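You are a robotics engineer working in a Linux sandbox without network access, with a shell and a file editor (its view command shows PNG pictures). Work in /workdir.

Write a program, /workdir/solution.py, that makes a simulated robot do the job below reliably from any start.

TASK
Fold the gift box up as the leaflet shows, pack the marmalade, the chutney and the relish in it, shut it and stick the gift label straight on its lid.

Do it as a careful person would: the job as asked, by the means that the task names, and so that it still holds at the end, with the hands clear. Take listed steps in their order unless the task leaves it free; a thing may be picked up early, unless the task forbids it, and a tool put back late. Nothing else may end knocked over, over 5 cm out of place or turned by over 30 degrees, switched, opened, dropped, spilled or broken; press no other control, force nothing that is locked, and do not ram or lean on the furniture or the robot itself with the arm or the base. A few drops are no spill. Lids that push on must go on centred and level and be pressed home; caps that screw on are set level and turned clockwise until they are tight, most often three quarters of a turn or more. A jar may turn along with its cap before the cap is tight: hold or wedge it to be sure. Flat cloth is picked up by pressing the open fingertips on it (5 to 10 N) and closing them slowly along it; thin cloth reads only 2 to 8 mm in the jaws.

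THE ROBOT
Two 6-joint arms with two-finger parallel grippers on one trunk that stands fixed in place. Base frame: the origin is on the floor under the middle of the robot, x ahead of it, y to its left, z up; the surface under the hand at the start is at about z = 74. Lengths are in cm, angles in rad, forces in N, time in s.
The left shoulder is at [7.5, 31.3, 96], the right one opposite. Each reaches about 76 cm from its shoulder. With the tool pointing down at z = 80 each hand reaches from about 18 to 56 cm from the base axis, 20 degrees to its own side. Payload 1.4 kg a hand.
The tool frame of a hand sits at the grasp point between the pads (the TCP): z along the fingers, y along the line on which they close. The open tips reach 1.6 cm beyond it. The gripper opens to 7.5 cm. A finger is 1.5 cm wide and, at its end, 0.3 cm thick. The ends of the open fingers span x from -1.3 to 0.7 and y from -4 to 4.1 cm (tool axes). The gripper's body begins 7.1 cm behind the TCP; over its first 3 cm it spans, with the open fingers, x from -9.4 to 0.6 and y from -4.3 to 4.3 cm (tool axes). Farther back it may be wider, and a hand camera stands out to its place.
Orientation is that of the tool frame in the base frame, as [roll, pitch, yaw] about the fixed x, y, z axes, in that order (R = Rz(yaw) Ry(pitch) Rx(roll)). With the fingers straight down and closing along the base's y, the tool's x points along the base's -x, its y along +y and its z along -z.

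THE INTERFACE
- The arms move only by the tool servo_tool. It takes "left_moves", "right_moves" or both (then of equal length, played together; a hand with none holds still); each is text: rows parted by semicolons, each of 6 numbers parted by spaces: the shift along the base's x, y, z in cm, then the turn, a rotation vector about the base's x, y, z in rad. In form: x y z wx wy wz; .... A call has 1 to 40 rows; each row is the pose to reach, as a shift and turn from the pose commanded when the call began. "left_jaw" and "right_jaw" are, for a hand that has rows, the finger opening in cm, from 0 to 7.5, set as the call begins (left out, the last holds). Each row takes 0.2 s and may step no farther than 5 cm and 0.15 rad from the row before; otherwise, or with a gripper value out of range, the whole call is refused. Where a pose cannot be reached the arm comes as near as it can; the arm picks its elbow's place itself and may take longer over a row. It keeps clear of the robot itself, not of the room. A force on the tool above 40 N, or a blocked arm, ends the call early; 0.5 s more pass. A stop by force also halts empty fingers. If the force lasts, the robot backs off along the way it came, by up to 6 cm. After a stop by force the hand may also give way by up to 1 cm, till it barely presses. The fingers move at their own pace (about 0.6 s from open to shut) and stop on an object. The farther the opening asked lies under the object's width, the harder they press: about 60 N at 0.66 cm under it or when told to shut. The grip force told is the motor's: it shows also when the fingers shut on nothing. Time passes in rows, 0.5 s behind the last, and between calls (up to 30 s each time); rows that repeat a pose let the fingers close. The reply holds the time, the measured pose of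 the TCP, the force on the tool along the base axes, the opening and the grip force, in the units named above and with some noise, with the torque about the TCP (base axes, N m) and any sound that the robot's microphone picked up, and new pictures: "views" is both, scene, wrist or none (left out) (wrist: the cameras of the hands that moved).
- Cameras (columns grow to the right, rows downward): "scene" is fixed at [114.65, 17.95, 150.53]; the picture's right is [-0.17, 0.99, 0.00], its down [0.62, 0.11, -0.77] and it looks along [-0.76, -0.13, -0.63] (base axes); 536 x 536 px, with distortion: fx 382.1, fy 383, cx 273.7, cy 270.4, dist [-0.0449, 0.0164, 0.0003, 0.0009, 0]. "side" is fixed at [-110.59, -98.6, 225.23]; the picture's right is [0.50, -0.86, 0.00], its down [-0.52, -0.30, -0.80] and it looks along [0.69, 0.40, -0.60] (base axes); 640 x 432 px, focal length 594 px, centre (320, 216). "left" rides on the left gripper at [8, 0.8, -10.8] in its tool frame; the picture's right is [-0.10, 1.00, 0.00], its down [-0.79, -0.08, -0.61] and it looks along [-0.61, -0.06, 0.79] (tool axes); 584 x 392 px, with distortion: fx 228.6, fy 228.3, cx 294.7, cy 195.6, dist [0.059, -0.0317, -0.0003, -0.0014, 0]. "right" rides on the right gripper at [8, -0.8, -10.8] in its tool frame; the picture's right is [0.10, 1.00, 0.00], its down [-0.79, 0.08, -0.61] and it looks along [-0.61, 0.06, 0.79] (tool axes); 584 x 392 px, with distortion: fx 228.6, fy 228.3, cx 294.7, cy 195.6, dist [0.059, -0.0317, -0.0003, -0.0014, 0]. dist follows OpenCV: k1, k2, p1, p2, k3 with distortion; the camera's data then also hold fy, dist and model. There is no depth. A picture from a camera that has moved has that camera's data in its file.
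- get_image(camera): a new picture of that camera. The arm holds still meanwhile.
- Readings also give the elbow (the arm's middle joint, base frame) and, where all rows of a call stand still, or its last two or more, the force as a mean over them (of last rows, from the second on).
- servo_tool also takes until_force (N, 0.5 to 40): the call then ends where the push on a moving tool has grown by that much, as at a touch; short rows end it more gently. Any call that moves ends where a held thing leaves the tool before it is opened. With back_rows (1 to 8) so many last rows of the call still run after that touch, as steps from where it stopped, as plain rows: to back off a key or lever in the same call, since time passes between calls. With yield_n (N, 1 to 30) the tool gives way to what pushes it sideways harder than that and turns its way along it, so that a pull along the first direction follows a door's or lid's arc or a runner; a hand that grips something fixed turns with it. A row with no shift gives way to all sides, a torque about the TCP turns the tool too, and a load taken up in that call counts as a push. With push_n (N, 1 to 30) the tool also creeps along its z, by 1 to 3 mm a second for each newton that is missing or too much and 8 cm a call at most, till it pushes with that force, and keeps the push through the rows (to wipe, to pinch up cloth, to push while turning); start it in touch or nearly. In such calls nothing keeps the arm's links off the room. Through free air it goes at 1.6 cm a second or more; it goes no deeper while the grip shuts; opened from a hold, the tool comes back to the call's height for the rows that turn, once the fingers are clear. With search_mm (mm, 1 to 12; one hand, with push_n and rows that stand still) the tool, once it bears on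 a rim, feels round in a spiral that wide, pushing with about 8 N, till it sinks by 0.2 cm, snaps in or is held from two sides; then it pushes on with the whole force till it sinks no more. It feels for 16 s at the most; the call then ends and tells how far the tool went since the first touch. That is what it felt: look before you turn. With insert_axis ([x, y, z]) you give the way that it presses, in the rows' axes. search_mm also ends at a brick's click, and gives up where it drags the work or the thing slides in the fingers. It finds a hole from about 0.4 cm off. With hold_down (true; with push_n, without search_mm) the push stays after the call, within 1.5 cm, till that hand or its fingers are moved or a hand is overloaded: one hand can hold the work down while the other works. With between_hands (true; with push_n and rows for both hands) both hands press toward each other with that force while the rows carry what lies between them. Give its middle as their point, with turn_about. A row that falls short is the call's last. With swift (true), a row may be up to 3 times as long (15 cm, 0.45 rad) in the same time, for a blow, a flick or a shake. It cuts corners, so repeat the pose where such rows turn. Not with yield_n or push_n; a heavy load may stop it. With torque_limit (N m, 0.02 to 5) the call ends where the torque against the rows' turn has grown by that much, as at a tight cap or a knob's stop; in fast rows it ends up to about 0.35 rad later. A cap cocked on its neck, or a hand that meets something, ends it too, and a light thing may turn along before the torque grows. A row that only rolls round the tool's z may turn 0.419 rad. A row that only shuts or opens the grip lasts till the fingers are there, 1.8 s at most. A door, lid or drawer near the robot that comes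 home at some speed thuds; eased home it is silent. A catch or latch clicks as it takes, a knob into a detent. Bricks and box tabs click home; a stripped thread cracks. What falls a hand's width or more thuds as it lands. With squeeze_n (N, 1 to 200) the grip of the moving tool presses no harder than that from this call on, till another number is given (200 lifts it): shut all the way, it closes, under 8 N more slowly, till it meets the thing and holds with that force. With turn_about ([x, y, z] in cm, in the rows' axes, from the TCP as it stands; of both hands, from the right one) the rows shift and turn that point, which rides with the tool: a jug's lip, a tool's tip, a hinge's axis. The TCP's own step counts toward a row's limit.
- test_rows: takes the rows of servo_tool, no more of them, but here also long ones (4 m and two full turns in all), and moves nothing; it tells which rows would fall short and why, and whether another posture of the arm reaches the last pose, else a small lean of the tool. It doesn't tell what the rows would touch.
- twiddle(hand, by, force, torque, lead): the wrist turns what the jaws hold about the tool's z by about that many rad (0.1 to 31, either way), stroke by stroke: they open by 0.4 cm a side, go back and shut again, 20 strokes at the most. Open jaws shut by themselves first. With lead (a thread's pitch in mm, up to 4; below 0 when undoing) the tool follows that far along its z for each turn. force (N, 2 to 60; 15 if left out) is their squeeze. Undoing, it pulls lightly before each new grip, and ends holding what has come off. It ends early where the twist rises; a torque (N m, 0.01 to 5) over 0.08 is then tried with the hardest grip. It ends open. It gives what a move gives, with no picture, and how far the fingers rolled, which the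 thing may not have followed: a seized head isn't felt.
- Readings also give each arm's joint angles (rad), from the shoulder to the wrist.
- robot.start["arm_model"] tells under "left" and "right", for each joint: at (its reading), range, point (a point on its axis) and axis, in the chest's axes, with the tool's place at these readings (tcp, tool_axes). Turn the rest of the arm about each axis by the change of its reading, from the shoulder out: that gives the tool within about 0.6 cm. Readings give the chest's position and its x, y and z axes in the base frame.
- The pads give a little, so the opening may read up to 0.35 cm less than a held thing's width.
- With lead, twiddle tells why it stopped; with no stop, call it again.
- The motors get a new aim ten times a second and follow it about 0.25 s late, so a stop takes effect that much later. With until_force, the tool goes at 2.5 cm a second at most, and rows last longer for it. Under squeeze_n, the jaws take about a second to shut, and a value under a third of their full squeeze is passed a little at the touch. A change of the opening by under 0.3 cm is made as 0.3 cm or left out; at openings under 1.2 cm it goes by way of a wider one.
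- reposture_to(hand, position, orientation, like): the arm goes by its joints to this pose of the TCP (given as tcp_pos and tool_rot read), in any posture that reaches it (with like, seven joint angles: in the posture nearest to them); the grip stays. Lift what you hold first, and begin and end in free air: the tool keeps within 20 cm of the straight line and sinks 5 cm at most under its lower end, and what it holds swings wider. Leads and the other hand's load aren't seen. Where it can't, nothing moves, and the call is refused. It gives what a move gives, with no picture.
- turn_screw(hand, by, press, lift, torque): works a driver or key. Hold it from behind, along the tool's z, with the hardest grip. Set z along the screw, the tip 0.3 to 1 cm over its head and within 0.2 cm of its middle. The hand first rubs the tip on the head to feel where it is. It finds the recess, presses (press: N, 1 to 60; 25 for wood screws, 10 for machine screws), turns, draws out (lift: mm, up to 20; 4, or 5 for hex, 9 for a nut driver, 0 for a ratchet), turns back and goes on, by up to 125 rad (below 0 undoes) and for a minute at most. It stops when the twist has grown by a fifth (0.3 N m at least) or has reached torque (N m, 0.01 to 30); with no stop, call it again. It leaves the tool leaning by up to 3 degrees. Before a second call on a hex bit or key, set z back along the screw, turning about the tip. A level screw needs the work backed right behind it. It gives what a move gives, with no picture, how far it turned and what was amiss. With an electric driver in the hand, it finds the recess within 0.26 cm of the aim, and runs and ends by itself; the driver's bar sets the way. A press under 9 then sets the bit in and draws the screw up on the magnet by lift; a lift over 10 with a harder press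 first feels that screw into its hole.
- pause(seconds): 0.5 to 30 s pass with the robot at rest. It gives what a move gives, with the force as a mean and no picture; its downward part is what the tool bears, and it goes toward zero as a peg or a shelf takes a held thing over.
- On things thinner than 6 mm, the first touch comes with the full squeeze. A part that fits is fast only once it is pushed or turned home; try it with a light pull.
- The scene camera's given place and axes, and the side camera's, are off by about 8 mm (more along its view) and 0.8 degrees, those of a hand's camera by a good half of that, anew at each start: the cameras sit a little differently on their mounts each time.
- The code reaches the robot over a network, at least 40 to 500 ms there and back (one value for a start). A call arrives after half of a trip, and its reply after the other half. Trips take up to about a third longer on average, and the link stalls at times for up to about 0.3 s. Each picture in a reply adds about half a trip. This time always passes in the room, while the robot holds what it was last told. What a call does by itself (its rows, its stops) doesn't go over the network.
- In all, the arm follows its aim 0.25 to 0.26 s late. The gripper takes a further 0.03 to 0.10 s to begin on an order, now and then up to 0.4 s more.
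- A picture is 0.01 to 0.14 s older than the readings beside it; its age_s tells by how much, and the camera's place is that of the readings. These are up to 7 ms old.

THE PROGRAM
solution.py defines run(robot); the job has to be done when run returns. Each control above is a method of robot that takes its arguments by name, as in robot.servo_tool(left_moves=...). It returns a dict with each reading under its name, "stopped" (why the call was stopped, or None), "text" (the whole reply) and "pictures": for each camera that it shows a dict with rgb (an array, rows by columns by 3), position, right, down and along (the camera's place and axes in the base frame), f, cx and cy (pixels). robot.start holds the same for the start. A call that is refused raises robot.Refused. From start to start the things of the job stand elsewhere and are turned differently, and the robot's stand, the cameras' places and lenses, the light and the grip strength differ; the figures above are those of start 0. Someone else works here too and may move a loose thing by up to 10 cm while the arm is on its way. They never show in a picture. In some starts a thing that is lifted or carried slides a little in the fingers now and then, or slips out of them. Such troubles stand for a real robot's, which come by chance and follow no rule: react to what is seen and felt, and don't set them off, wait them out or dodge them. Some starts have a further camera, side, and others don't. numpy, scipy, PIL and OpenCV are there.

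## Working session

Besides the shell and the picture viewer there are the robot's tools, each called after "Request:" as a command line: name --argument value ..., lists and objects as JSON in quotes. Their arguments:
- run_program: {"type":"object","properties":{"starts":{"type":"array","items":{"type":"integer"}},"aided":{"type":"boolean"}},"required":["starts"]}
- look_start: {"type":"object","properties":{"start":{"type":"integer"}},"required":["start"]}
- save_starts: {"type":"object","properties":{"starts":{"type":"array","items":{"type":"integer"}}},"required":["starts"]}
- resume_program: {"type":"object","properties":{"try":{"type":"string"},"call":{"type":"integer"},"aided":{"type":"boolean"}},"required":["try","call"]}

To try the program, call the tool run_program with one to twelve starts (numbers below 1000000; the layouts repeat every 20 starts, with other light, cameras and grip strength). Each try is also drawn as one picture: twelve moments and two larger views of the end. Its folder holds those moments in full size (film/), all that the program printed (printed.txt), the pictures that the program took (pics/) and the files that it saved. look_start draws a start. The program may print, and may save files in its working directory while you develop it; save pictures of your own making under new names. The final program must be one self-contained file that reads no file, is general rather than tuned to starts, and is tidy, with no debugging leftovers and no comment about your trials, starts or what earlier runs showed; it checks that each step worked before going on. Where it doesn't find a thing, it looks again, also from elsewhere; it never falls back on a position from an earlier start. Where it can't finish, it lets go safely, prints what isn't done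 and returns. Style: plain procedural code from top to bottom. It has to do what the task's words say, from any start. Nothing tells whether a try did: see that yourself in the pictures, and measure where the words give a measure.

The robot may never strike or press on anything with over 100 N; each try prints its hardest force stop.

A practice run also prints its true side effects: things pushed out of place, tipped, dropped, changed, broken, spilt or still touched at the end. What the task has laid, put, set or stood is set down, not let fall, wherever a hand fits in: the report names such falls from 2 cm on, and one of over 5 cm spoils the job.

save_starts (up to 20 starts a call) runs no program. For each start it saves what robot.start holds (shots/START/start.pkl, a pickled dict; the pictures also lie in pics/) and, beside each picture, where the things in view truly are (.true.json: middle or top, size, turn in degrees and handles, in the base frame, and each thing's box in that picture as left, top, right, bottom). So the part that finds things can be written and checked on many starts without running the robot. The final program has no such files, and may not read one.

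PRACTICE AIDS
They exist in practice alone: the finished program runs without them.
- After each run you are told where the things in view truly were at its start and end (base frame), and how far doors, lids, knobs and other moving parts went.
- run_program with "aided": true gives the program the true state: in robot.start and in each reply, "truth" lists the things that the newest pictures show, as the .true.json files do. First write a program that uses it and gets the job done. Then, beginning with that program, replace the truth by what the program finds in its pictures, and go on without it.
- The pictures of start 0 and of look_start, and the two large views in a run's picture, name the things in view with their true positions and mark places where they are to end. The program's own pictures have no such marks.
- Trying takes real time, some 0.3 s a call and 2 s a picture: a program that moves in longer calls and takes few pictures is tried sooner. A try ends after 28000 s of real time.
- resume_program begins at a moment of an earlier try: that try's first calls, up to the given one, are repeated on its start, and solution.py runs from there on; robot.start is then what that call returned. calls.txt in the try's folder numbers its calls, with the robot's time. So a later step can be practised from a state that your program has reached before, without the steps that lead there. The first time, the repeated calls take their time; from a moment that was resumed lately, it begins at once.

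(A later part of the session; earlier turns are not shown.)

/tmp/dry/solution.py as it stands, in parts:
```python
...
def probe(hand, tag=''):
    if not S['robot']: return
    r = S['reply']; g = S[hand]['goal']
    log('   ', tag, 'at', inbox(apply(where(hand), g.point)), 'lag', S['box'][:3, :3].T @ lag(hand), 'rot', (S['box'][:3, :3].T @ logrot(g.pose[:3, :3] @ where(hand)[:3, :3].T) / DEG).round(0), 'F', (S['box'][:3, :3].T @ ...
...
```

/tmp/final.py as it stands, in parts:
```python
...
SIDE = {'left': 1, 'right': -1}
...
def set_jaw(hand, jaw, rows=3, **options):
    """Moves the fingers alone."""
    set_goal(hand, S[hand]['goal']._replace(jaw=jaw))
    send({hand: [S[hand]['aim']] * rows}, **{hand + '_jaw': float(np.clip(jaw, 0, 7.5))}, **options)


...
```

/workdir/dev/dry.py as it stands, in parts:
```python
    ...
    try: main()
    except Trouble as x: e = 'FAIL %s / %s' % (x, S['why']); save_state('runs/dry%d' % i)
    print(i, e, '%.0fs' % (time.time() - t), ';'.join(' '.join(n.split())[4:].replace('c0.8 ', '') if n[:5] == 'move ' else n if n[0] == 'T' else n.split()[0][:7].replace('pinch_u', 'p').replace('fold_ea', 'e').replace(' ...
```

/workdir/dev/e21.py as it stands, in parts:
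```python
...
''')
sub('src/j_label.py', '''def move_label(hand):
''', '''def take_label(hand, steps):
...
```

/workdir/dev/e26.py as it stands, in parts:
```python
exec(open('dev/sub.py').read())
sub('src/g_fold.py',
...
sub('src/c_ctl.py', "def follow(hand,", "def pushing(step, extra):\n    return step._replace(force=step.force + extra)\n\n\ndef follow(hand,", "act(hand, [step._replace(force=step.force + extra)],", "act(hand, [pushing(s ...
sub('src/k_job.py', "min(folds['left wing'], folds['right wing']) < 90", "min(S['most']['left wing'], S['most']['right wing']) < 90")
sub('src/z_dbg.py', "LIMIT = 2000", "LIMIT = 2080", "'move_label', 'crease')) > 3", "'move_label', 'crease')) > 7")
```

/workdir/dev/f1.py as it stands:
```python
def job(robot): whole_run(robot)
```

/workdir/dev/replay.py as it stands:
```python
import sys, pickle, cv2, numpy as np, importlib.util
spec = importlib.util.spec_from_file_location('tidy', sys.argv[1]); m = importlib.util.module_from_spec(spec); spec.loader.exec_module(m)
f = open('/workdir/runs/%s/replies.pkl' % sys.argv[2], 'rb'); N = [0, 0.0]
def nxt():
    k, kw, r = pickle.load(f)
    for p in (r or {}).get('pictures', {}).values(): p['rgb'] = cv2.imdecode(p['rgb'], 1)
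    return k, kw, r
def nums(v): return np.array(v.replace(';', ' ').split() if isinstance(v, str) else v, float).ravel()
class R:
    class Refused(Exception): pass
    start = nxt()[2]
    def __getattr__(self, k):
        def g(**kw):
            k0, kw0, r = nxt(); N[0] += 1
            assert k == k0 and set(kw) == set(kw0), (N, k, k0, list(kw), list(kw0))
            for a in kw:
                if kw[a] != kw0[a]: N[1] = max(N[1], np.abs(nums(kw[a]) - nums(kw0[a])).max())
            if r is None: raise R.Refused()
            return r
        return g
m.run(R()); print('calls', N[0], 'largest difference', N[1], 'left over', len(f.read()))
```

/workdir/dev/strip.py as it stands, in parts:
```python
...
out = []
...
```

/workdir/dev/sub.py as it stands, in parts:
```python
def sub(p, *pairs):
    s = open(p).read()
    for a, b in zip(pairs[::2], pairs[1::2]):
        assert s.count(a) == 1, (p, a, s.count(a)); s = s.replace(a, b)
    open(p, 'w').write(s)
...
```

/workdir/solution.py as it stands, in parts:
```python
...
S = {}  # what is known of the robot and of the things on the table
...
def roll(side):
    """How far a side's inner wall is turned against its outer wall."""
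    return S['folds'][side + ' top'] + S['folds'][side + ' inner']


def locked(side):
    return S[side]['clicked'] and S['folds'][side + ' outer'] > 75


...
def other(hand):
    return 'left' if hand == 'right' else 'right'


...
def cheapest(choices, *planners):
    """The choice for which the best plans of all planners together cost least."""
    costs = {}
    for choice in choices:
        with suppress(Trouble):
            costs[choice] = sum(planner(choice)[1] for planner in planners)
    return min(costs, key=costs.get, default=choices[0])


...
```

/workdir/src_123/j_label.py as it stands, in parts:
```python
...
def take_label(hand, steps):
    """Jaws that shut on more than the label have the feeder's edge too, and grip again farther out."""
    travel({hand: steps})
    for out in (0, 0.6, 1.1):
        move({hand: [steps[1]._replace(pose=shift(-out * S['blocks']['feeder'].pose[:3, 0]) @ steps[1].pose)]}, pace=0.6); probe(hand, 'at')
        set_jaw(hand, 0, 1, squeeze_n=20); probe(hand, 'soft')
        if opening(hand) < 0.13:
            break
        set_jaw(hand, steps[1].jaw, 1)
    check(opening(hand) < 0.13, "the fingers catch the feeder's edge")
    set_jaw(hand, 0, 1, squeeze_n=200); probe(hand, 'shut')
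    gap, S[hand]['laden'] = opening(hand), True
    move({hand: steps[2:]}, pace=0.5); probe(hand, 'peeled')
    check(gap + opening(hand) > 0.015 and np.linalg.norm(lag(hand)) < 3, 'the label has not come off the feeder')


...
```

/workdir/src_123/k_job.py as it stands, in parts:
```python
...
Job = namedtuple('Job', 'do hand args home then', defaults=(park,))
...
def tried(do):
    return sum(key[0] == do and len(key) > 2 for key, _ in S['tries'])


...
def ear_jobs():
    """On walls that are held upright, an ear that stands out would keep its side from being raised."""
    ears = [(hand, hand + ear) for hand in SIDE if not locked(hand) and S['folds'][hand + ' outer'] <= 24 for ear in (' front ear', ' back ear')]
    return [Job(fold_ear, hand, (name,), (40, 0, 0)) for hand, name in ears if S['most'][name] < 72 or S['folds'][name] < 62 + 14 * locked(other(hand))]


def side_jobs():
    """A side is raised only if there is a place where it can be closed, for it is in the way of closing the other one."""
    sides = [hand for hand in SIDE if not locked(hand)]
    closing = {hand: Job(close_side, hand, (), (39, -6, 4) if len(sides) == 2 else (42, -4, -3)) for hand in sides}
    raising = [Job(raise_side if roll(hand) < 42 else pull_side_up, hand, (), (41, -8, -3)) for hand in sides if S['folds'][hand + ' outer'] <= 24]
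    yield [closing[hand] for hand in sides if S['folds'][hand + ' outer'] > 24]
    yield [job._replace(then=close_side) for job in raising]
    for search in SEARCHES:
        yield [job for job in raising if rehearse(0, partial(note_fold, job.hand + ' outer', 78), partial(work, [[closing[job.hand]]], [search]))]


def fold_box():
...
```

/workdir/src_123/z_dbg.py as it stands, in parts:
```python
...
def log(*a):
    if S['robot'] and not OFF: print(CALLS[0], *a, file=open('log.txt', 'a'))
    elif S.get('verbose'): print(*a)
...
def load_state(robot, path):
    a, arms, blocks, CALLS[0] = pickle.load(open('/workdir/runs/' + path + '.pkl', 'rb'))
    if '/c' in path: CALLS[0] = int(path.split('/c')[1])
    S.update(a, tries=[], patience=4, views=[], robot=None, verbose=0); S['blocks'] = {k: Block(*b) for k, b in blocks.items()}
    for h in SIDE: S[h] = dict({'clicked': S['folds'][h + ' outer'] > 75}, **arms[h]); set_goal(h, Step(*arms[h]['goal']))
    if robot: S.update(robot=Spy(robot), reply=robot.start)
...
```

View /workdir/runs/123_start147/film.png

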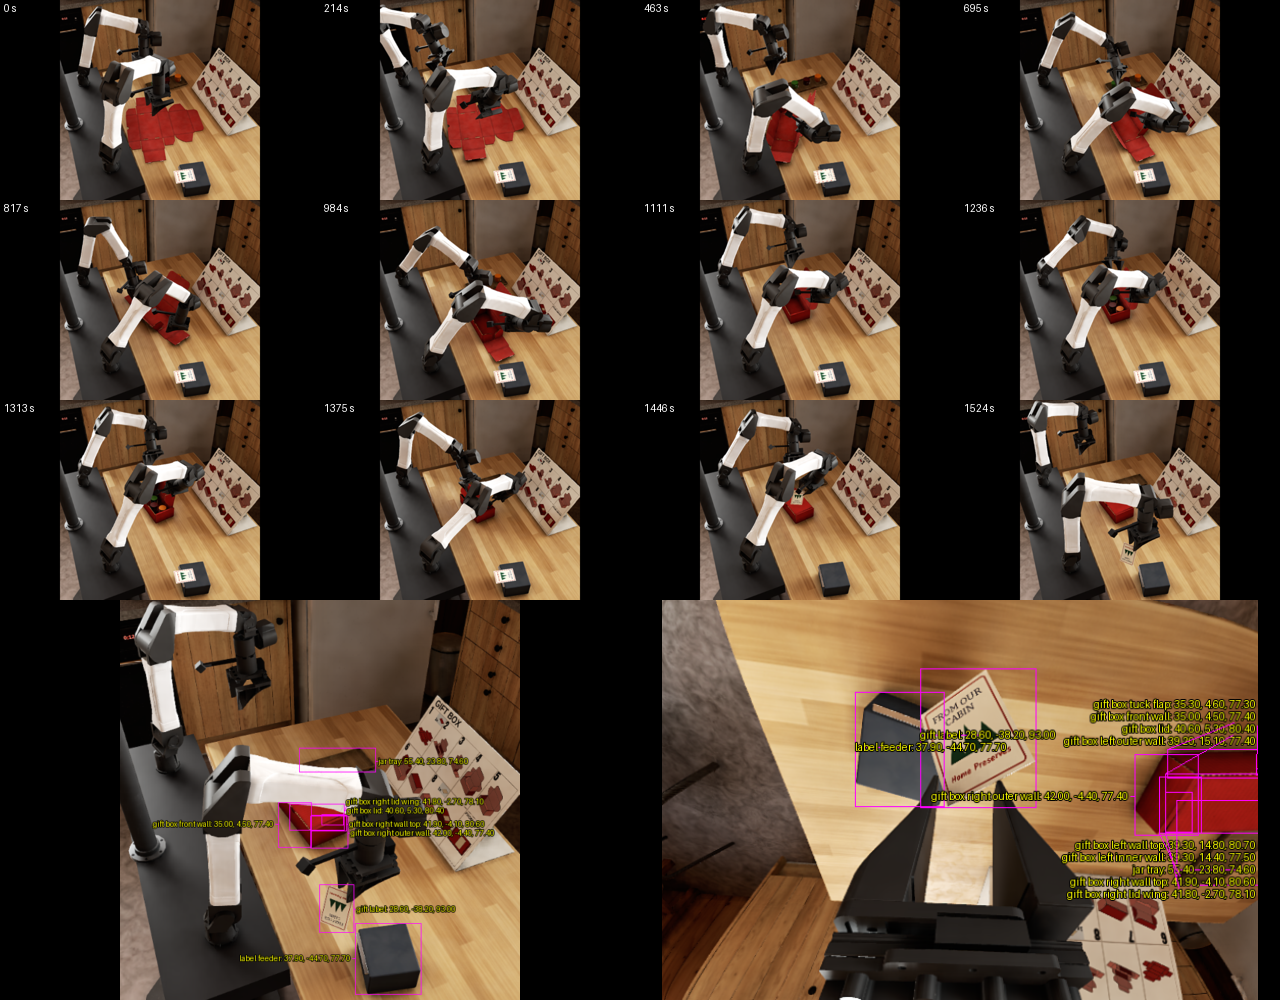

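```bash
cd /workdir; for r in runs/117_start* runs/121_start* runs/123_start*; do echo -n "$(basename $r | sed 's/_start/./') "; awk '/ label 0/{printf "fit %.2f ", $3} / nip /{printf "%s%s ", $3,$4} /take the label [lr]/{printf "%s ", $10} /(soft|shut|peeled) at|  at at/{match($0,/lag \[[^]]*\]/); l=substr($0,RSTART+4,RLENGTH-4); match($0,/F \[.*/); if($2!="peeled" && $2!="shut") printf "| %s %s %s ", $2, l, substr($0,RSTART+2)} END{print ""}' $r/log.txt | tr -s ' ' | cut -c1-290; done | awk 'NF>1'; sed -n '738,744p' runs/123_start147/calls.txt | cut -c1-330; sed -n '/^def send/,/^def route/p' src/c_ctl.py; sed -n '/^def find_label/,/^def jar_block/p' src/f_things.py; sed -n '/^def note_label/,/^def seek_jar/p' src/f_things.py
```

```text
117.100 fit 0.72 (0,-1) z+5-6-5 | at [-0.57 -0.24 -0.11] [-1. 3. 4.] gap 4.48 0.0 | soft [-0.64 -0.2 0.03] [-2. 2. 3.] gap 0.04 4.4 
117.102 fit 0.72 (0,1) z+6-5-5 | at [-0.04 0.61 -0.35] [-2. 2. 3.] gap 4.46 0.0 | soft [0.05 0.52 0.12] [-4. 3. 3.] gap 0.57 19.4 fit 0.03 fit 0.08 fit 0.08 
117.104 fit 0.70 (-30,1) z+8+4-3 | at [-0.01 0.18 -0.09] [-1. 1. 2.] gap 3.8 0.0 | soft [-0.09 0.05 -0.06] [-1. 0. 2.] gap 0.03 20.8 
117.107 fit 0.79 (0,-1) z+5-1-7 | at [ 0.44 -0.03 0.26] [-4. -1. 1.] gap 6.01 0.1 | soft [-0.58 0.49 -0.69] [-1. 1. 1.] gap 0.03 47.1 
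117.111 fit 0.69 (0,1) z+8+2-5 | at [ 0.05 -0.05 0.02] [-1. -0. 2.] gap 4.45 0.0 | soft [ 0.14 -0.11 0.28] [-0. 1. 2.] gap 0.04 16.4 
117.113 fit 0.76 (-20,1) z+8-2-4 | at [ 0. 0.55 -0.17] [-2. 1. 2.] gap 4.39 0.1 | soft [-0.04 0.71 -0.13] [-2. 2. 3.] gap 0.05 22.5 
117.115 fit 0.80 (0,1) z+8-2-3 | at [ 0.01 -0.01 0.29] [-4. -3. -2.] gap 3.82 0.1 | soft [-0.11 0.13 -0.14] [-3. -3. 0.] gap 0.04 37.0 
117.117 fit 0.72 (0,-1) z+6-4-5 | at [-0.56 -0.01 -0.14] [-1. 2. 3.] gap 4.46 0.1 | soft [-0.55 -0.05 0.03] [-2. 1. 1.] gap 0.03 55.6 
121.121 fit 0.76 (10,-1) z+6-6-3 | at [-0.76 -0. -0.27] [-2. 1. 4.] gap 3.8 0.0 | soft [-0.83 -0.02 -0.21] [-2. 0. 2.] gap 0.03 13.2 
121.122 fit 0.70 (0,1) z+6-5-5 | at [-0.04 0.35 -0.3 ] [-2. 1. 4.] gap 4.42 0.2 | soft [-0.12 0.5 -0.22] [-2. 2. 3.] gap 0.03 23.7 
121.125 fit 0.83 (-10,-1) z+7+3-4 | at [-0.17 0.26 -0.06] [-3. -1. 4.] gap 4.41 0.1 | soft [-0.27 0.25 -0.14] [-2. 0. 2.] gap 0.04 17.2 
121.128 fit 0.78 (-10,1) z+8+4-3 | at [0.07 0.02 0.2 ] [-1. -1. 2.] gap 3.8 0.0 | soft [-0.08 0.02 0.01] [-1. 2. 3.] gap 0.04 24.5 
121.130 fit 0.74 (-10,1) z+6+6-3 | at [ 0.1 -0.02 0.32] [ 2. -5. -3.] gap 3.81 0.0 | soft [ 0.03 -0.13 -0.18] [-1. -2. -2.] gap 0.03 24.9 
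121.132 fit 0.75 (-10,1) z+5+7-3 | at [0.02 0.07 0.39] [ 2. -5. -3.] gap 3.81 0.0 | soft [-0.04 -0.01 -0.02] [-1. -3. -1.] gap 0.03 26.6 
121.134 fit 0.74 (-10,-1) z+7+0-5 | at [-0.06 0.32 -0.12] [-4. 1. 3.] gap 5.02 0.1 | soft [-0.23 0.53 -0.31] [-4. 0. 4.] gap 0.04 52.8 
121.136 fit 0.74 (-20,1) z+4+5-6 | at [ 0. -0.06 -0.05] [-1. -0. 2.] gap 5.56 0.0 | soft [ 0.11 -0.21 -0.48] [-1. 0. 3.] gap 0.04 23.5 
121.138 fit 0.76 (0,1) z+6-5-3 | at [ 0.01 -0.03 -0.13] [-1. 0. 3.] gap 3.8 0.0 | soft [ 0.13 -0. -0.02] [-3. 2. 2.] gap 0.04 24.4 
123.140 fit 0.74 (0,-1) z+6-5-5 | at [-0.84 -0.23 -0.28] [-2. 1. 4.] gap 4.46 0.0 | soft [-1.01 -0.3 -0.14] [-3. 1. 3.] gap 0.05 10.9 
123.143 fit 0.73 (-10,1) z+7+4-3 | at [ 0. -0.07 -0.16] [-1. -1. 3.] gap 3.8 0.0 | soft [-0.14 0.13 0.02] [-2. 0. 1.] gap 0.04 24.6 
123.144 fit 0.69 (-30,1) z+7+4-3 | at [ 0. 0.34 -0.13] [-0. 2. 3.] gap 3.8 0.0 | soft [-0.06 0.24 -0.09] [-0. 2. 2.] gap 0.04 23.5 
123.146 fit 0.66 (0,-1) z+8+0-3 | at [-0.09 0.34 -0.26] [-3. -1. 5.] gap 3.8 0.1 fit 0.65 (0,-1) z+8-0-3 | at [-0.17 0.36 -0.17] [-3. 0. 3.] gap 3.84 0.1 | soft [-0.05 0.39 0.22] [-3. 1. 2.] gap 0.04 12.8 
123.147 fit 0.76 (0,-1) z+5-2-7 | at [ 0.27 -0.06 0.01] [-2. 1. 2.] gap 6.02 0.0 fit 0.05 fit 0.08 fit 0.04 
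123.148 fit 0.76 (30,-1) z+8-1-3 | at [0.25 0.37 0.08] [-3. 1. 4.] gap 3.81 0.1 | soft [0.2 0.32 0.06] [-2. 1. 3.] gap 0.04 23.8 
123.149 fit 0.82 (10,-1) z+7-4-3 | at [-0.39 -0.4 -0.2 ] [-2. 1. 4.] gap 3.81 0.1 | soft [-0.47 -0.52 0.13] [-3. 1. 2.] gap 0.03 22.7 
123.151 fit 0.78 (0,1) z+8+1-5 | at [ 0.02 0.02 -0.03] [-1. -1. 2.] gap 4.4 0.0 | soft [0.07 0.07 0.2 ] [-2. -0. 3.] gap 0.03 20.3 
123.153 fit 0.74 (0,-1) z+6-3-6 | at [-0.41 -0.25 -0.21] [-3. 2. 1.] gap 5.62 0.0 | soft [-0.44 -0.28 -0.08] [-2. 1. 1.] gap 0.04 8.2 
123.155 fit 0.68 (-20,1) z+7+1-5 | at [-0.06 0.08 0.06] [-1. 1. 3.] gap 5.03 0.0 | soft [-0.17 0.07 0.08] [-2. 1. 3.] gap 0.04 33.6 
123.159 fit 0.65 (-40,1) z+3+8-3 fit 0.67 (0,1) z+8+2-3 | at [ 0.12 0.07 -0.17] [-2. -1. 2.] gap 3.8 0.1 | soft [ 0.01 0.12 -0.29] [-3. -3. 3.] gap 0.04 23.5 
738 1405.2 s servo_tool
739 1407.5 s servo_tool
740 1412.0 s servo_tool
741 1412.8 s reposture_to
742 1413.6 s reposture_to
743 1417.2 s servo_tool
744 1418.5 s servo_tool
def send(aims, **options):
    """Plays lists of aims, one list for each hand. Card that only brushes past both fingers can stop a call, which is then taken up again."""
    actor = S[next(iter(aims))]
    while S['robot'] and all(aims.values()):
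        rows = rows_to(aims)
        for hand in rows:
            start, part = S[hand]['aim'], rows[hand][:40]
            options[hand + '_moves'] = '; '.join(' '.join('%.5f' % v for v in np.r_[T[:3, 3] - start[:3, 3], logrot(T[:3, :3] @ start[:3, :3].T)]) for T in part)
            S[hand]['aim'] = part[-1]
        reply = S['reply'] = S['robot'].servo_tool(**options)
        stop, done = reply['stopped'], 40
        actor['clicked'] |= 'click' in reply['text']
        if any(float(cm) + 8 * float(rad) > 1.5 for cm, rad in re.findall(r'short by ([\d.]+) cm and ([\d.]+) rad', reply['text'])):
            stop = 'out of reach'
        if stop:
            rows = {hand: rows.get(hand, [S[hand]['aim']] * max(map(len, rows.values()))) for hand in SIDE}
            goals = {hand: S[hand]['goal'] for hand in SIDE}
            for hand in SIDE:
                anchor(hand)
            lost = re.search(r'(\d*) \((\w+) hand\): the held thing left', stop)
            if not lost or S[lost[2]]['laden']:
                raise Trouble('a move ended early: ' + stop)
            done = int(lost[1] or len(part)) - 1
            for hand in SIDE:
                set_goal(hand, goals[hand])
        aims = {hand: poses[done:] for hand, poses in rows.items()}


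def move(ways, pace=1.0, spin=0.035, rest=1, **options):
    """Takes hands through lists of steps, at pace cm and spin rad a row; the jaws go to the last step's opening at once. A hand that holds the box pushes back."""
    if not S['robot']:
        for hand, steps in ways.items():
            set_goal(hand, steps[-1])
        return
    for hand, steps in list(ways.items()):
        holder = S[other(hand)]
        if holder['holding'] and not holder['goal'].jaw and any(np.any(step.force) for step in steps + [S[hand]['goal']]):
            ways.setdefault(other(hand), [holder['goal']._replace(force=np.r_[-step.force[:2], holder['goal'].force[2]]) for step in steps])
    aims = {hand: [] for hand in ways}
    for hand in ways:
        S[hand]['want'] = motor_angles(hand)
        if ways[hand][-1].jaw != S[hand]['goal'].jaw:
            options[hand + '_jaw'] = float(np.clip(ways[hand][-1].jaw, 0, 7.5))
    for together in zip(*ways.values()):
        legs = [(hand, S[hand]['goal'], step) for hand, step in zip(ways, together)]
        count = max(int(max(*np.divide(apart(a.pose, b.pose), [pace, spin]), np.linalg.norm(b.force - a.force) / 3) - 1e-6) + 1 for _, a, b in legs)
        for hand, a, b in legs:
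            aims[hand] += [aim_for(hand, between(a.pose, b.pose, t), a.force + t * (b.force - a.force), b.point) for t in np.arange(1, count + 1) / count]
            set_goal(hand, b)
    send({hand: rows + rows[-1:] * rest for hand, rows in aims.items()}, **options)


def play(hand, steps, **options):
    """Takes a hand through steps, with a call for each opening of the jaws."""
    for _, part in groupby(steps, lambda step: step.jaw):
        move({hand: list(part)}, **options)


def set_jaw(hand, jaw, rows=3, **options):
    """Moves the fingers alone."""
    set_goal(hand, S[hand]['goal']._replace(jaw=jaw))
    send({hand: [S[hand]['aim']] * rows}, **{hand + '_jaw': float(np.clip(jaw, 0, 7.5))}, **options)


def let_go(hand):
    """Takes a hand off the card that it presses or grips."""
    arm, goal = S[hand], S[hand]['goal']
    arm['holding'] = False
    if (goal.touch or np.any(goal.force)) and not arm['laden']:
        jaw = max(goal.jaw, 3.5 * bool(goal.touch))
        if jaw > goal.jaw or np.any(goal.force):
            move({hand: [Step(goal.pose, jaw)]}, rest=0, squeeze_n=200)
        ends = np.array([shift(far * unit(up * EZ - goal.pose[:3, 2])) @ goal.pose for far in (4, 6, 8) for up in (0, 0.5, 3)] + [goal.pose])
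        room = np.minimum(slack(hand, Step(ends, jaw)), slack(hand, Step(ends)))
        if room[-1] < 0.2:
            move({hand: [Step(ends[np.argmax(np.minimum(room[:-1], 0.2))], jaw)]}, rest=0)
        set_goal(hand, Step(*arm['goal'][:2]))


def route(hand, step):
def find_label(views, near):
    shapes = [(LABEL + 0.6 * np.sign(LABEL), -1), (LABEL, 1), (LABEL - 0.9 * np.sign(LABEL), 0)]
    return match(views, 'label', shapes, near[2, 3], near[:2, 3], 2, heading(near) + np.arange(-18, 18.1, 0.75) * DEG, 0.05)


def jar_block(place):
def note_label(label):
    S['blocks']['feeder'] = Block(label, [-1.2, -6, -7.5], [9.8, 6, -0.4])


def seek_jar(hand, name):
```

```bash
cd /workdir; sed -n '120,140p' runs/123_start157/log.txt | cut -c1-230; sed -n '/^def raise_side/,/^def wall_grip/p' src/g_fold.py; sed -n '/^def scoop(/,/^def stances/p' src/g_fold.py; for r in runs/117_start* runs/121_start* runs/123_start*; do echo -n "$(basename $r | sed 's/.*_start//'):"; grep -o "s \(raise_side\|pull_side_up\|close_side\) [lr]" $r/log.txt | awk '{printf "%s%s ", substr($2,1,1), $3}'; done; echo; ls runs/123_start157/c4*.pkl runs/123_start157/c3*.pkl
```

```text
362 ##   > q0.68 35 -12 13 (-3.2 0.8 13) rbe=80(97) rfe=91(81)
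362 ## 718s raise_side r 
362   raise its side r 0.74 (-4.7 -21.8 2.8 z+7+2-6 x-2+9-0) (-1.0 -13.4 11.0 z+7+2-6 x-2+9-0) (-1.1 -14.7 10.8 z+7+2-6 x-2+9-0)
362   hold l 0.59 (-0.0 4.4 0.3 z-1-3-9 x+2+8-3) (-4.7 -21.8 2.8 z+7+2-6 x-2+9-0)
366 glance 0.54 [0.11 0.1 ] [-0.09  0.18]
372      at [ -4.69 -12.16  10.78] lag [ 0.14 -0.19  0.1 ] rot [ 0. -0. -1.] F [-3.  4.  1.] gap 5.56 0.0
384 ##   > q0.60 35 -12 14 (0.0 -0.1 0) rbe=71(80) ri=36(13) ro=6(37)
384 ## 765s fold_ear r rbe
384   take the box l 0.58 (2.0 9.5 3.4 z+4+0-8 x-8-0-4) (2.0 9.5 3.4 z+4+0-8 x-8-0-4) (2.0 9.5 3.4 z+4+0-8 x-8-0-4)
388 glance 0.62 [-0.21 -0.05]
390     wall at [2.08 9.17 3.64] lag [-0.08  0.32 -0.2 ] rot [ 1.  0. -0.] F [-0. -1.  4.] gap 0.91 26.3
391   push 0 r 0.17 (2.6 -11.2 2.7 z+3+6-6 x+1-6-6) (2.3 -8.0 2.6 z+1+5-8 x+3-8-4) (3.9 -6.2 2.5 z+2+3-8 x+3-8-2)
399      at [ 4.08 -6.31  2.8 ] lag [-0.27  0.   -0.05] rot [-0.  0. -0.] F [ 3. -0. -2.] gap 0.0 38.1
410 ##   > q0.66 35 -11 14 (0.0 0.1 1) rbe=92(83)
410 ## 809s raise_side r 
410   raise its side r 1.54 (-3.5 -20.3 4.8 z+7+2-6 x-2+9-0) (-0.9 -11.5 10.9 z+7+2-6 x-2+9-0) (-0.9 -13.2 10.8 z+7+2-6 x-2+9-0)
410   hold l 0.59 (-0.0 4.4 0.3 z-1-3-9 x+2+8-3) (-3.5 -20.8 4.8 z+7+1-6 x-1+9-0)
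414 glance 0.51 [0.03 0.2 ] [-0.05  0.2 ]
420      at [ -4.11 -11.1   11.05] lag [-0.44  0.21 -0.41] rot [ 1.  1. -0.] F [-1.  2.  0.] gap 5.49 0.1
432 ##   > q0.61 35 -12 14 (-0.0 -0.1 -0) ri=44(34) ro=23(37) rt=7(0)
432 no room: the hands have no room side by side
def raise_side(hand):
    """Slips a finger under the front edge of a side's inner wall and swings the whole side up, without bending it any further."""
    outer, inner, s = hand + ' outer', hand + ' inner', SIDE[hand]
    jaw, end = 5.5, 86

    def plan(tilt, yaw):
        R = S['box'][:3, :3] @ turn(EZ, -s * yaw * DEG) @ turn(EY, -tilt * DEG) @ turn(EZ, s * np.pi / 2) @ DOWN

        def step(angle, bend=0, ahead=0.6, up=0):
            folds = {outer: angle, inner: S['folds'][inner] + bend}
            edge = apply(panel_frames(folds)[inner], [-5.15, s * np.interp(angle, [0, 60], [22, 21]), 0])
            point = np.array([0.6, -np.sign(R[2, 1]) * jaw / 2, 1.6 - np.interp(angle, [20, 60], [under / -R[2, 2], 2.4])])
            return Step(placed(R, edge + S['box'][:3, :3] @ [ahead, 0, up], point), jaw, ZERO, point, folds, (inner,))
        return ([step(start, 0, -2, 3), step(start, 0, -2), step(start)] + [step(angle, 16) for angle in np.linspace(start + 5, end, 7)]
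                + [step(angle, 8) for angle in (70, 55)] + [step(38), step(36, 0, -3)])
    start, under = S['folds'][outer], np.clip(apply(panel_frames()[inner], [0, s * 22, 0])[2] - TABLE - 0.6 - (0, 0.35, 0.15, 0.5)[S['retry'] % 4], 0.25, 1.5)
    choices = [(tilt, yaw) for tilt in (42, 47, 52) for yaw in range(-24, 25, 8)]
    rated = best_plans(hand, [plan(*choice) for choice in choices], [0.04 * abs(yaw - 17) - 0.02 * tilt for tilt, yaw in choices], 'raise its side')
    steps = hold_for(hand, rated, ON_BASE)
    for k in range(1, 10, 2):
        move({hand: steps[k:k + 2]}, pace=0.5)
    show(hand)
    move({hand: steps[11:]}, pace=0.5)
    note_fold(outer, end - 8)


def pull_side_up(hand):
    """Raises a side by a grip on its inner wall, when that has become too limp to lift it."""
    take_up(hand, hand + ' inner', (-1, 0, 1), [{hand + ' outer': a, hand + ' inner': b} for a, b in [(20, 70), (50, 45), (80, 20), (94, 10), (70, 25), (50, 35)]])


def wall_grip(name, stance, angle, jaw, out=0, down=0):
def scoop(name, stance, jaw, tilt, angle, push=1, out=0, up=0):
    """The step in which the outer finger of the open hand bears on a panel's edge or, once the panel leans away, on its back."""
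    place, lean, flip = stance
    frame, length = crease(name), panel_length(name)
    depth = np.interp(angle, [55, 85, 120], [np.clip((length * np.sin(S['folds'][name] * DEG) - 0.35) / np.cos(tilt * DEG), 0.3, 1.8), 2.4, 1.8])
    tip = folded(angle) @ [length, place, -CARD / 2] - depth * folded(max(angle, 90 + tilt)) @ EX + out * EX + up * folded(tilt) @ EZ
    force = push * frame[:3, :3] @ folded(angle) @ [-np.interp(angle - tilt, [30, 70], [3, 0]), 0, resistance(name, angle) / np.hypot(*tip[::2])]
    point = pad_end(lean, flip, jaw / 2)
    return Step(placed(across(frame, tilt, lean, flip), apply(frame, tip), point), jaw, force, point, {name: angle}, lying() + (name,))


def scoop_to(name, stance, jaw, first, last, end):
    rest = S['folds'][name]
    return ([scoop(name, stance, jaw, first, rest, 0, out, up) for out, up in [(1, 2.5), (1, 0), (0.1, 0)]]
            + [scoop(name, stance, jaw, np.interp(angle, [60, 90], [first, last]), angle) for angle in np.linspace(rest, end, int((end - rest) / 14) + 2)])


def stances(places, most=33):
100:rl cl rr cr 102:rr rr rr rl cl cl rr cr 103:rl cl rr cr 104:rl cl rr cr 107:rl cl rr cr 111:rr cr rl cl 113:rl cl rr cr 115:rl cl cl rr cr 116:rl cl cl 117:rl cl rr cr 118:rl cl 119:rl rl cl rr cr 121:rl cl cl rr cr 122:rr rr cr rl cl 123:rl cl rr cr 125:rl cl rr cr 126:rl cl rr cr 128:rl cl rr cr 129:rr cr 130:rl cl cl rr cr 132:rr cr cr cr rl cl 134:rl cl rr cr 136:rl cl rr cr 138:rl cl cl cl rr cr 140:rr cr rl cl 143:rl cl rr cr 144:rl cl rr cr 146:rl cl rr cr 147:rl cl rr cr 148:rl cl rr cr 149:rl cl cl rr cr 151:rl cl rr cr 153:rl rl cl rr cr 155:rl cl rr cr 157:rl cl rr rr 159:rl rl rr cr rl cl 
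runs/123_start157/c358.pkl
runs/123_start157/c380.pkl
runs/123_start157/c406.pkl
runs/123_start157/c428.pkl
runs/123_start157/c435.pkl
runs/123_start157/c442.pkl
runs/123_start157/c449.pkl
runs/123_start157/c49.pkl
```

```bash
cd /workdir; cat /tmp/replay2.txt; cat > dev/t902.py <<'E'
import pickle, numpy as np
from scipy.spatial.transform import Rotation
np.set_printoptions(precision=2, suppress=True)
for run in ('123_start147', '123_start146'):
    f = open('runs/%s/replies.pkl' % run, 'rb'); L = []
    while True:
        try: k, kw, r = pickle.load(f)
        except EOFError: break
        if r: r.pop('pictures', None)
        L.append((k, kw, r))
    for i, (k, kw, r) in enumerate(L):
        if r and r.get('stopped') and 'force' in r['stopped']:
            print(run, i)
            p0 = np.array(L[i-1][2]['right_tcp_pos'])
            for k, kw, r in L[i-1:i+2]:
                if r:
                    R = Rotation.from_euler('xyz', r['right_tool_rot']).as_matrix()
                    print('  ', k, {a: b for a, b in kw.items() if 'jaw' in a}, 'd', R.T @ (r['right_tcp_pos'] - p0), 'F', R.T @ r['right_wrist_force'], 'yup %.1f' % R[2, 1], r['right_finger_gap'], r['right_finger_force'], (r['stopped'] or '')[:60])
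E
python3 - < dev/t902.py; sed -n '/^def set_goal/,/^def begin/p' src/c_ctl.py; sed -n '/^def take_up/,/^def carrying_force/p' src/g_fold.py; grep -n "^ON_BASE" src/*.py; sed -n '/^def carry_box/,/^def ear_hold/p' src/g_fold.py; sed -n '/^def fold_ear/,/^def push_back_wall/p' src/g_fold.py
```

```text
calls 687 largest difference 0.0 left over 0
123_start147 136
   servo_tool {} d [0. 0. 0.] F [-1.25 -8.31 -1.18] yup 0.1 4.54 2.0 
   servo_tool {'right_jaw': 1.5} d [0.2  0.95 0.3 ] F [-0.95  0.08 -0.8 ] yup 0.1 1.54 0.5 stopped in row 2 (left hand): the force on the tool passed i
   reposture_to {} d [0.17 0.85 0.25] F [-0.59 -0.24 -1.58] yup 0.1 1.54 0.3 
123_start147 740
   servo_tool {} d [0. 0. 0.] F [-0.37  0.81 -3.2 ] yup -0.6 6.02 0.0 
   servo_tool {'right_jaw': 0.0} d [ 0.28 -0.98 -0.09] F [0.41 0.44 2.4 ] yup -0.7 0.02 50.0 stopped in row 1 (right hand): the force on the tool passed 
   reposture_to {} d [ 0.28 -0.98 -0.09] F [ 0.08 -1.14  2.95] yup -0.7 0.02 50.3 
123_start146 569
   servo_tool {} d [0. 0. 0.] F [ 0.69 -3.31 -4.27] yup -0.9 3.8 0.1 
   servo_tool {'right_jaw': 0.0} d [-0.01  0.39  0.05] F [0.82 0.41 0.71] yup -0.9 0.04 21.2 stopped in row 1 (right hand): the force on the tool passed 
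   reposture_to {} d [0.   0.39 0.04] F [ 2.47 -1.2   1.23] yup -0.9 0.04 21.3 
def set_goal(hand, step):
    S[hand].update(goal=step, body=bodies(hand, step))


def anchor(hand):
    """Gives the arm its present pose as an absolute aim, so that later rows start from a known pose."""
    q = np.clip(motor_angles(hand), Q_LOW + 0.02, Q_HIGH - 0.02)
    T = as_read(hand, q)
    with suppress(S['robot'].Refused):
        S['reply'] = S['robot'].reposture_to(hand=hand, position=T[:3, 3].tolist(), like=np.insert(q, 2, 0).tolist(),
                                             orientation=Rotation.from_matrix(T[:3, :3]).as_euler('xyz').tolist())
    S[hand].update(aim=T, want=q, way=np.zeros(6))
    set_goal(hand, S[hand]['goal']._replace(pose=where(hand), force=ZERO))


def begin(robot):
def take_up(hand, name, places, course, spots=None):
    """Raises a panel whose edge is off the table till the fingers can grip it, and carries it through a list of folds."""
    upright = panel_frames({name: 90})[name]

    def plan(stance, first):
        grip = scoop(name, stance, 4.5, 0, 90, 0, 2.1)

        def carried(folds, jaw=0, back=0):
            T = panel_frames(folds)[name] @ inv(upright) @ grip.pose @ shift([0, 0, -back])
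            return Step(T, jaw, carrying_force(folds, name, T[:3, 3]) * (jaw == 0), ZERO, folds, grip.touch)
        return (scoop_to(name, stance, 4.5, first, 0, 90) + [scoop(name, stance, 1.5, 0, 90)] + [carried(folds) for folds in [{name: 90}] + course]
                + [carried(course[-1], 3.5), carried(course[-1], 3.5, 3.5)])
    choices = [(stance, first) for stance in stances(places) for first in (-22, -15, -8, -1)]
    rated = best_plans(hand, [plan(*choice) for choice in choices], [0.004 * abs(stance[1]) + 0.04 * first for stance, first in choices], 'raise the ' + name)
    split = -len(course) - 2
    steps = hold_for(hand, [(steps[:split] if spots else steps, cost) for steps, cost in rated], ON_BASE)
    steps = next(whole for whole, _ in rated if whole[0] is steps[0])
    move({hand: steps[1:split - 4]}, pace=0.4, rest=0)
    follow(hand, steps[split - 4:split - 1] + steps[split - 2:split - 1], pace=0.4)
    move({hand: [steps[split - 1]]}, pace=0.4, rest=0)
    set_jaw(hand, 0, 1); probe(hand, 'grip')
    S[hand]['laden'] = True
    if spots:
        hold_for(hand, [(steps[split - 1:], 0)], spots)
    move({hand: steps[split:-2]}); show(hand)
    S[hand]['laden'] = False
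    set_jaw(hand, 3.5, 1)
    S['folds'].update(course[-1])
    move({hand: steps[-2:]}, rest=0)


def carrying_force(folds, held, point):
src/g_fold.py:13:ON_BASE = [(x, y) for x in (-3.5, 0, 3.5) for y in (1, 4.5, 8)]
def carry_box(hand, target):
    """Takes the box by the finished wall on the hand's side, or by the front wall if the wing stands over that, slides it to a pose and keeps hold of it there."""
    start, winged = S['box'], S['folds'][hand + ' wing'] > 60 and locked(other(hand))

    def plan(stance):
        steps = [wall_grip('front' if winged else hand + ' outer', stance, 90, *part) for part in [(4, 5), (4, 0), (0, 0, 1.5)]]
        return steps + [steps[-1]._replace(pose=box @ inv(start) @ steps[-1].pose, folds={'box': box}) for box in (between(start, target, t) for t in (0.33, 0.67, 1))]
    choices = stances((-4.5, 4.5) if winged else (-2, 0, 2), 42)
    steps = best_plans(hand, [plan(stance) for stance in choices], [0.005 * abs(stance[1]) for stance in choices], 'take the box')[0][0]
    approach({hand: steps})
    move({hand: steps[1:2]})
    set_jaw(hand, 0, 1, squeeze_n=30)
    S[hand]['clicked'] = not S['robot'] or winged or 0.4 < opening(hand) < 1.6; probe(hand, 'wall')
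    check(S[hand]['clicked'], 'no finished wall is in the hand')
    move({hand: steps[2:] + [steps[-1]._replace(force=-7 * EZ)]})
    note_box(target)


def ear_hold(hand):
def fold_ear(hand, name):
    """The finger bears low and far out, for a new crease is stiffer than the wall's; the wall first rises under the push and then sags."""
    wall = PANELS[name].parent
    rest, now, most = S['folds'][name], S['folds'][wall], min(S['most'][wall], 77)
    risen = np.interp(rest, [0, 20, 40], [0.7 * most + 0.3 * now + 9, now + 6, now])

    def course(angle):
        lean = np.interp((angle - rest) / (157 - rest), [0, 0.15, 0.5, 1], [now, risen, risen - 3, min(now, most - 15)])
        return (PANELS[wall].hinge[0] + PANELS[wall].out[0] * np.interp(angle, [0, 60], [2.25, 2.5]), np.interp(angle, [60, 110], [13.5, 13]) * SIDE[hand]), {wall: lean}
    if locked(other(hand)):
        carry_box(other(hand), S['box'])
        push_held(hand, name, 157, [course(90)[0]])
    else:
        push_over(hand, name, 157, course)


def push_back_wall(hand):
```

```bash
cd /workdir; mkdir -p /tmp/w; cp dev/log_123.py /tmp/w/solution.py; grep -n "def save_state" -A12 src/z_dbg.py | cut -c1-200; cat > dev/t903.py <<'E'
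import sys; sys.path.insert(0, '/tmp/w')
import solution
__name__ = 'x'
exec(open('dev/dry.py').read())
import re, os
for run in sorted(glob.glob('runs/12[13]_start*') + glob.glob('runs/117_start*')):
    cs = sorted(int(os.path.basename(c)[1:-4]) for c in glob.glob(run + '/c[0-9]*.pkl'))
    for n, h in re.findall(r'(?m)^(\d+) ## \d+s raise_side (\w)', open(run + '/log.txt').read()):
        h = 'left' if h == 'l' else 'right'; n = int(n)
        try:
            load_state(None, '%s/c%d' % (run[5:], max(c for c in cs if c <= n))); a = dict(S['folds']); lk = locked(other(h))
            load_state(None, '%s/c%d' % (run[5:], min(c for c in cs if c > n))); b = S['folds']
        except Exception as e: continue
        if lk or b[h + ' outer'] < 25: print(run[-3:], h[0], int(lk), 'ears %.0f %.0f -> %.0f %.0f outer %.0f roll %.0f' % (a[h + ' front ear'], a[h + ' back ear'], b[h + ' front ear'], b[h + ' back ear'], b[h + ' outer'], roll(h)))
E
OMP_NUM_THREADS=1 timeout 60 python3 - < dev/t903.py
```

```text
36:def save_state(name):
37-    pickle.dump(({k: v for k, v in S.items() if k not in ('robot', 'reply', 'left', 'right', 'blocks', 'tries', 'views')}, {h: dict(S[h], goal=tuple(S[h]['goal'])) for h in SIDE}, {k: tuple(b) for 
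38-def load_state(robot, path):
39-    a, arms, blocks, CALLS[0] = pickle.load(open('/workdir/runs/' + path + '.pkl', 'rb'))
40-    if '/c' in path: CALLS[0] = int(path.split('/c')[1])
41-    S.update(a, tries=[], patience=4, views=[], robot=None, verbose=0); S['blocks'] = {k: Block(*b) for k, b in blocks.items()}
42-    for h in SIDE: S[h] = dict({'clicked': S['folds'][h + ' outer'] > 75}, **arms[h]); set_goal(h, Step(*arms[h]['goal']))
43-    if robot: S.update(robot=Spy(robot), reply=robot.start)
44-def true_folds(since, T=TRUTH): return {LONG[n[9:]]: t['now'] for n, t in T.items() if 'now' in t and t['call'] > since}
45-def true_box(T=TRUTH):
46-    b = T['gift box']; yaw = (b['yaw'] + 90) * DEG
47-    d = [(np.arctan2(t['axis'][1], t['axis'][0]) - yaw + np.pi / 4) % (np.pi / 2) - np.pi / 4 for n, t in T.items() if 'wall' in n and t['call'] == b['call']]
48-    return on_table(*b['centre'][:2], yaw + np.mean(d + [0]))
100 r 1 ears 92 87 -> 91 85 outer 41 roll 17
102 r 0 ears 89 86 -> 89 86 outer 0 roll 12
102 r 0 ears 89 86 -> 89 86 outer 0 roll 12
102 r 0 ears 89 86 -> 89 86 outer 0 roll 12
102 r 1 ears 92 87 -> 91 86 outer 40 roll 20
103 r 1 ears 90 82 -> 89 84 outer 41 roll 11
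104 r 1 ears 98 83 -> 97 85 outer 39 roll 27
107 r 1 ears 91 89 -> 89 87 outer 38 roll 19
111 l 1 ears 92 84 -> 91 85 outer 40 roll 17
113 r 1 ears 96 88 -> 94 89 outer 41 roll 18
115 r 1 ears 96 85 -> 95 85 outer 40 roll 18
117 r 1 ears 93 87 -> 93 87 outer 41 roll 17
119 l 0 ears 86 83 -> 86 82 outer -0 roll 14
119 r 1 ears 98 87 -> 97 86 outer 42 roll 19
121 r 1 ears 87 86 -> 86 86 outer 44 roll 12
122 r 0 ears 88 88 -> 88 88 outer -0 roll 13
122 l 1 ears 95 82 -> 94 84 outer 39 roll 18
123 r 1 ears 89 85 -> 87 85 outer 40 roll 21
125 r 1 ears 93 82 -> 92 83 outer 43 roll 10
126 r 1 ears 91 87 -> 92 87 outer 44 roll 16
128 r 1 ears 90 81 -> 89 84 outer 39 roll 26
130 r 1 ears 94 88 -> 93 87 outer 40 roll 18
132 l 1 ears 91 86 -> 91 88 outer 41 roll 19
134 r 1 ears 89 90 -> 89 90 outer 41 roll 20
136 r 1 ears 92 84 -> 91 85 outer 39 roll 29
138 r 1 ears 94 87 -> 93 87 outer 37 roll 22
140 l 1 ears 93 84 -> 92 86 outer 43 roll 15
143 r 1 ears 88 85 -> 87 85 outer 40 roll 19
144 r 1 ears 98 79 -> 95 83 outer 40 roll 21
146 r 1 ears 92 86 -> 92 85 outer 41 roll 19
147 r 1 ears 90 82 -> 89 82 outer 40 roll 19
148 r 1 ears 92 84 -> 92 86 outer 41 roll 17
149 r 1 ears 91 86 -> 91 87 outer 40 roll 21
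151 r 1 ears 90 84 -> 88 83 outer 40 roll 25
153 l 0 ears 85 76 -> 86 77 outer 1 roll 1
153 r 1 ears 89 90 -> 86 88 outer 41 roll 21
155 r 1 ears 92 91 -> 91 90 outer 39 roll 16
157 r 1 ears 91 80 -> 90 71 outer 6 roll 36
157 r 1 ears 91 92 -> 90 92 outer 23 roll 52
159 l 0 ears 86 82 -> 86 82 outer 0 roll 14
159 l 0 ears 86 82 -> 86 81 outer 14 roll -15
159 l 1 ears 88 83 -> 86 84 outer 43 roll 21
```

```bash
cd /workdir; export OMP_NUM_THREADS=1; diff -rq src src_123; cat > dev/e27.py <<'E'
exec(open('dev/sub.py').read())
sub('src/j_label.py',
 '''and grip again farther out."""''', '''and grip again farther out. A jolt as they shut is no reason to let go: the opening tells what they hold."""''',
 '''        set_jaw(hand, 0, 1, squeeze_n=20); probe(hand, 'soft')
''', '''        with suppress(Trouble):
            set_jaw(hand, 0, 1, squeeze_n=20); probe(hand, 'soft')
''')
sub('src/k_job.py',
 '''    return [Job(fold_ear, hand, (name,), (40, 0, 0)) for hand, name in ears if S['most'][name] < 72 or S['folds'][name] < 62 + 14 * locked(other(hand))]
''', '''    least = 62 if not any(map(locked, SIDE)) else 81 if tried(fold_ear) < 6 else 76
    return [Job(fold_ear, hand, (name,), (40, 0, 0)) for hand, name in ears if S['most'][name] < 72 or S['folds'][name] < least]
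''',
 '''partial(work, [[closing[job.hand]]], [search]))]
''', '''partial(work, [[closing[job.hand]]], [search]))]
    yield [closing[job.hand] for job in raising if S['folds'][job.hand + ' outer'] > 15]
''')
E
python3 dev/e27.py; diff -r src_123 src | cut -c1-200; python3 dev/strip.py /tmp/final.py; ./mk dev/f1.py; cp solution.py /tmp/w/solution.py; cp /tmp/final.py solution.py; python3 -c "import solution"
(timeout 280 python3 dev/replay.py /tmp/final.py 123_start153 > /tmp/r1.txt 2>&1 &)
cat > dev/t904.py <<'E'
import sys; sys.path.insert(0, '/tmp/w')
import solution
__name__ = 'x'
exec(open('dev/dry.py').read())
import re, os
for run in ['123_start157', '123_start144', '121_start128', '123_start143', '123_start155', '121_start122']:
    cs = [int(os.path.basename(c)[1:-4]) for c in glob.glob('runs/' + run + '/c[0-9]*.pkl')]
    log_ = open('runs/' + run + '/log.txt').read()
    n = int(re.search(r'(?m)^(\d+) ## \d+s raise_side', log_[log_.index('close_side'):])[1])
    load_state(None, '%s/c%d' % (run, max(c for c in cs if c <= n))); NOTES[:] = ['x x']; t = time.time(); e = 'OK'
    h = 'left' if locked('right') else 'right'; S['folds'][h + ' back ear'] = min(S['folds'][h + ' back ear'], np.float64(80.5))
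    try: fold_box()
    except Trouble as x: e = 'FAIL %s / %s' % (x, S['why'])
    print(run, e, '%.0fs' % (time.time() - t), ';'.join(' '.join(n.split()) for n in NOTES[1:9]), flush=True)
E
timeout 100 python3 - < dev/t904.py
```

```text
diff -r src_123/j_label.py src/j_label.py
79c79
<     """Jaws that shut on more than the label have the feeder's edge too, and grip again farther out."""
---
>     """Jaws that shut on more than the label have the feeder's edge too, and grip again farther out. A jolt as they shut is no reason to let go: the opening tells what they hold."""
83c83,84
<         set_jaw(hand, 0, 1, squeeze_n=20); probe(hand, 'soft')
---
>         with suppress(Trouble):
>             set_jaw(hand, 0, 1, squeeze_n=20); probe(hand, 'soft')
diff -r src_123/k_job.py src/k_job.py
144c144,145
<     return [Job(fold_ear, hand, (name,), (40, 0, 0)) for hand, name in ears if S['most'][name] < 72 or S['folds'][name] < 62 + 14 * locked(other(hand))]
---
>     least = 62 if not any(map(locked, SIDE)) else 81 if tried(fold_ear) < 6 else 76
>     return [Job(fold_ear, hand, (name,), (40, 0, 0)) for hand, name in ears if S['most'][name] < 72 or S['folds'][name] < least]
155a157
>     yield [closing[job.hand] for job in raising if S['folds'][job.hand + ' outer'] > 15]
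lines 2304 longest 228 unused set()
123_start157 OK 3s fold_ear r rbe;raise_side r;close_side r
123_start144 OK 2s fold_ear r rbe;raise_side r;close_side r
121_start128 OK 2s fold_ear r rbe;raise_side r;close_side r
123_start143 OK 2s fold_ear r rbe;raise_side r;close_side r
123_start155 OK 3s fold_ear r rbe;raise_side r;close_side r
121_start122 OK 2s fold_ear l lbe;raise_side l;close_side l
```

```bash
cd /workdir; export OMP_NUM_THREADS=1; python3 - <<'E' > /tmp/replay_stop.py
s = open('dev/replay.py').read()
s = s.replace("            k0, kw0, r = nxt(); N[0] += 1\n", """            if N[0] >= 571:
                N[0] += 1; print(N, k, {a: (len(b.split(';')), b.split(';')[-1]) if isinstance(b, str) else b for a, b in kw.items()})
                if N[0] == 573: sys.exit()
                return m.S['reply']
            k0, kw0, r = nxt(); N[0] += 1
""")
print(s)
E
timeout 270 python3 /tmp/replay_stop.py /tmp/final.py 123_start146 2>&1 | tail -5 | cut -c1-250; cat /tmp/r1.txt; for r in runs/123_start*; do echo -n "$(basename $r | sed 's/.*_start//') "; grep " seat " $r/log.txt | sed 's/^[0-9]* seat //; s/\(0\.[0-9][0-9]\)[0-9]*/\1/' | tr -s ' \n' ' '; echo; done; grep -c "" solution.py; grep -nE "open\(|pickle|dbg|TRUTH|log\(|probe\(|show\(" solution.py | grep -v "np.log\|logrot" | head
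```

```text
[572, 0.0] servo_tool {'right_jaw': 0.0, 'squeeze_n': 200, 'right_moves': (1, '0.00000 0.00000 0.00000 0.00000 0.00000 0.00000')}
[573, 0.0] servo_tool {'right_moves': (19, ' 1.90479 0.47144 9.06190 -0.00364 -0.01830 -0.00071')}
calls 687 largest difference 0.0 left over 0
140 marmalade 0.80 [ 1.79 -4.49 4.8 ] chutney 0.18 [-2.33 -3.02 4.8 ] relish 0.77 [1.57 4.57 4.8 ] 
143 marmalade 0.76 [ 1.6 -4.68 4.8 ] chutney 0.16 [-3.4 0.95 4.8 ] relish 0.0 [-21.07 24.73 4.8 ] relish 0.72 [-2.15 16.88 4.8 ] relish 0.73 [1.93 4.78 4.8 ] 
144 marmalade 0.79 [ 1.27 -4.76 4.8 ] chutney 0.21 [-3.33 -2.52 4.8 ] relish 0.69 [1.6 4.07 4.8 ] 
146 marmalade 0.66 [ 1.69 -4.43 4.8 ] chutney 0.13 [-1.75 -2.43 4.8 ] relish 0.65 [1.68 4.78 4.8 ] 
147 marmalade 0.73 [ 1.94 -4.66 4.8 ] chutney 0.15 [-3.15 -3. 4.8 ] relish 0.68 [1.82 5.03 4.8 ] 
148 marmalade 0.79 [ 1.82 -4.38 4.8 ] chutney 0.11 [-2.09 -3.01 4.8 ] relish 0.74 [1.74 4.99 4.8 ] 
149 marmalade 0.71 [ 1.67 -4.64 4.8 ] chutney 0.14 [-3. -3.03 4.8 ] relish 0.67 [1.64 4.54 4.8 ] 
151 marmalade 0.77 [ 2.06 -4.89 4.8 ] chutney 0.13 [-3.01 -3.17 4.8 ] relish 0.71 [1.77 4.52 4.8 ] 
153 marmalade 0.75 [ 1.76 -4.31 4.8 ] chutney 0.16 [-3.1 -2.98 4.8 ] relish -0.01 [ 8.57 15.75 4.8 ] relish 0.70 [1.49 4.62 4.8 ] 
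155 marmalade 0.76 [ 1.73 -4.43 4.8 ] chutney 0.16 [-0.23 -0.56 4.8 ] relish 0.18 [23.96 13.18 4.8 ] relish 0.62 [1.58 4.6 4.8 ] 
157 
159 marmalade 0.81 [ 1.32 -4.22 4.8 ] chutney 0.16 [-3.21 -2.81 4.8 ] relish 0.74 [1.73 5.13 4.8 ] 
2304
```

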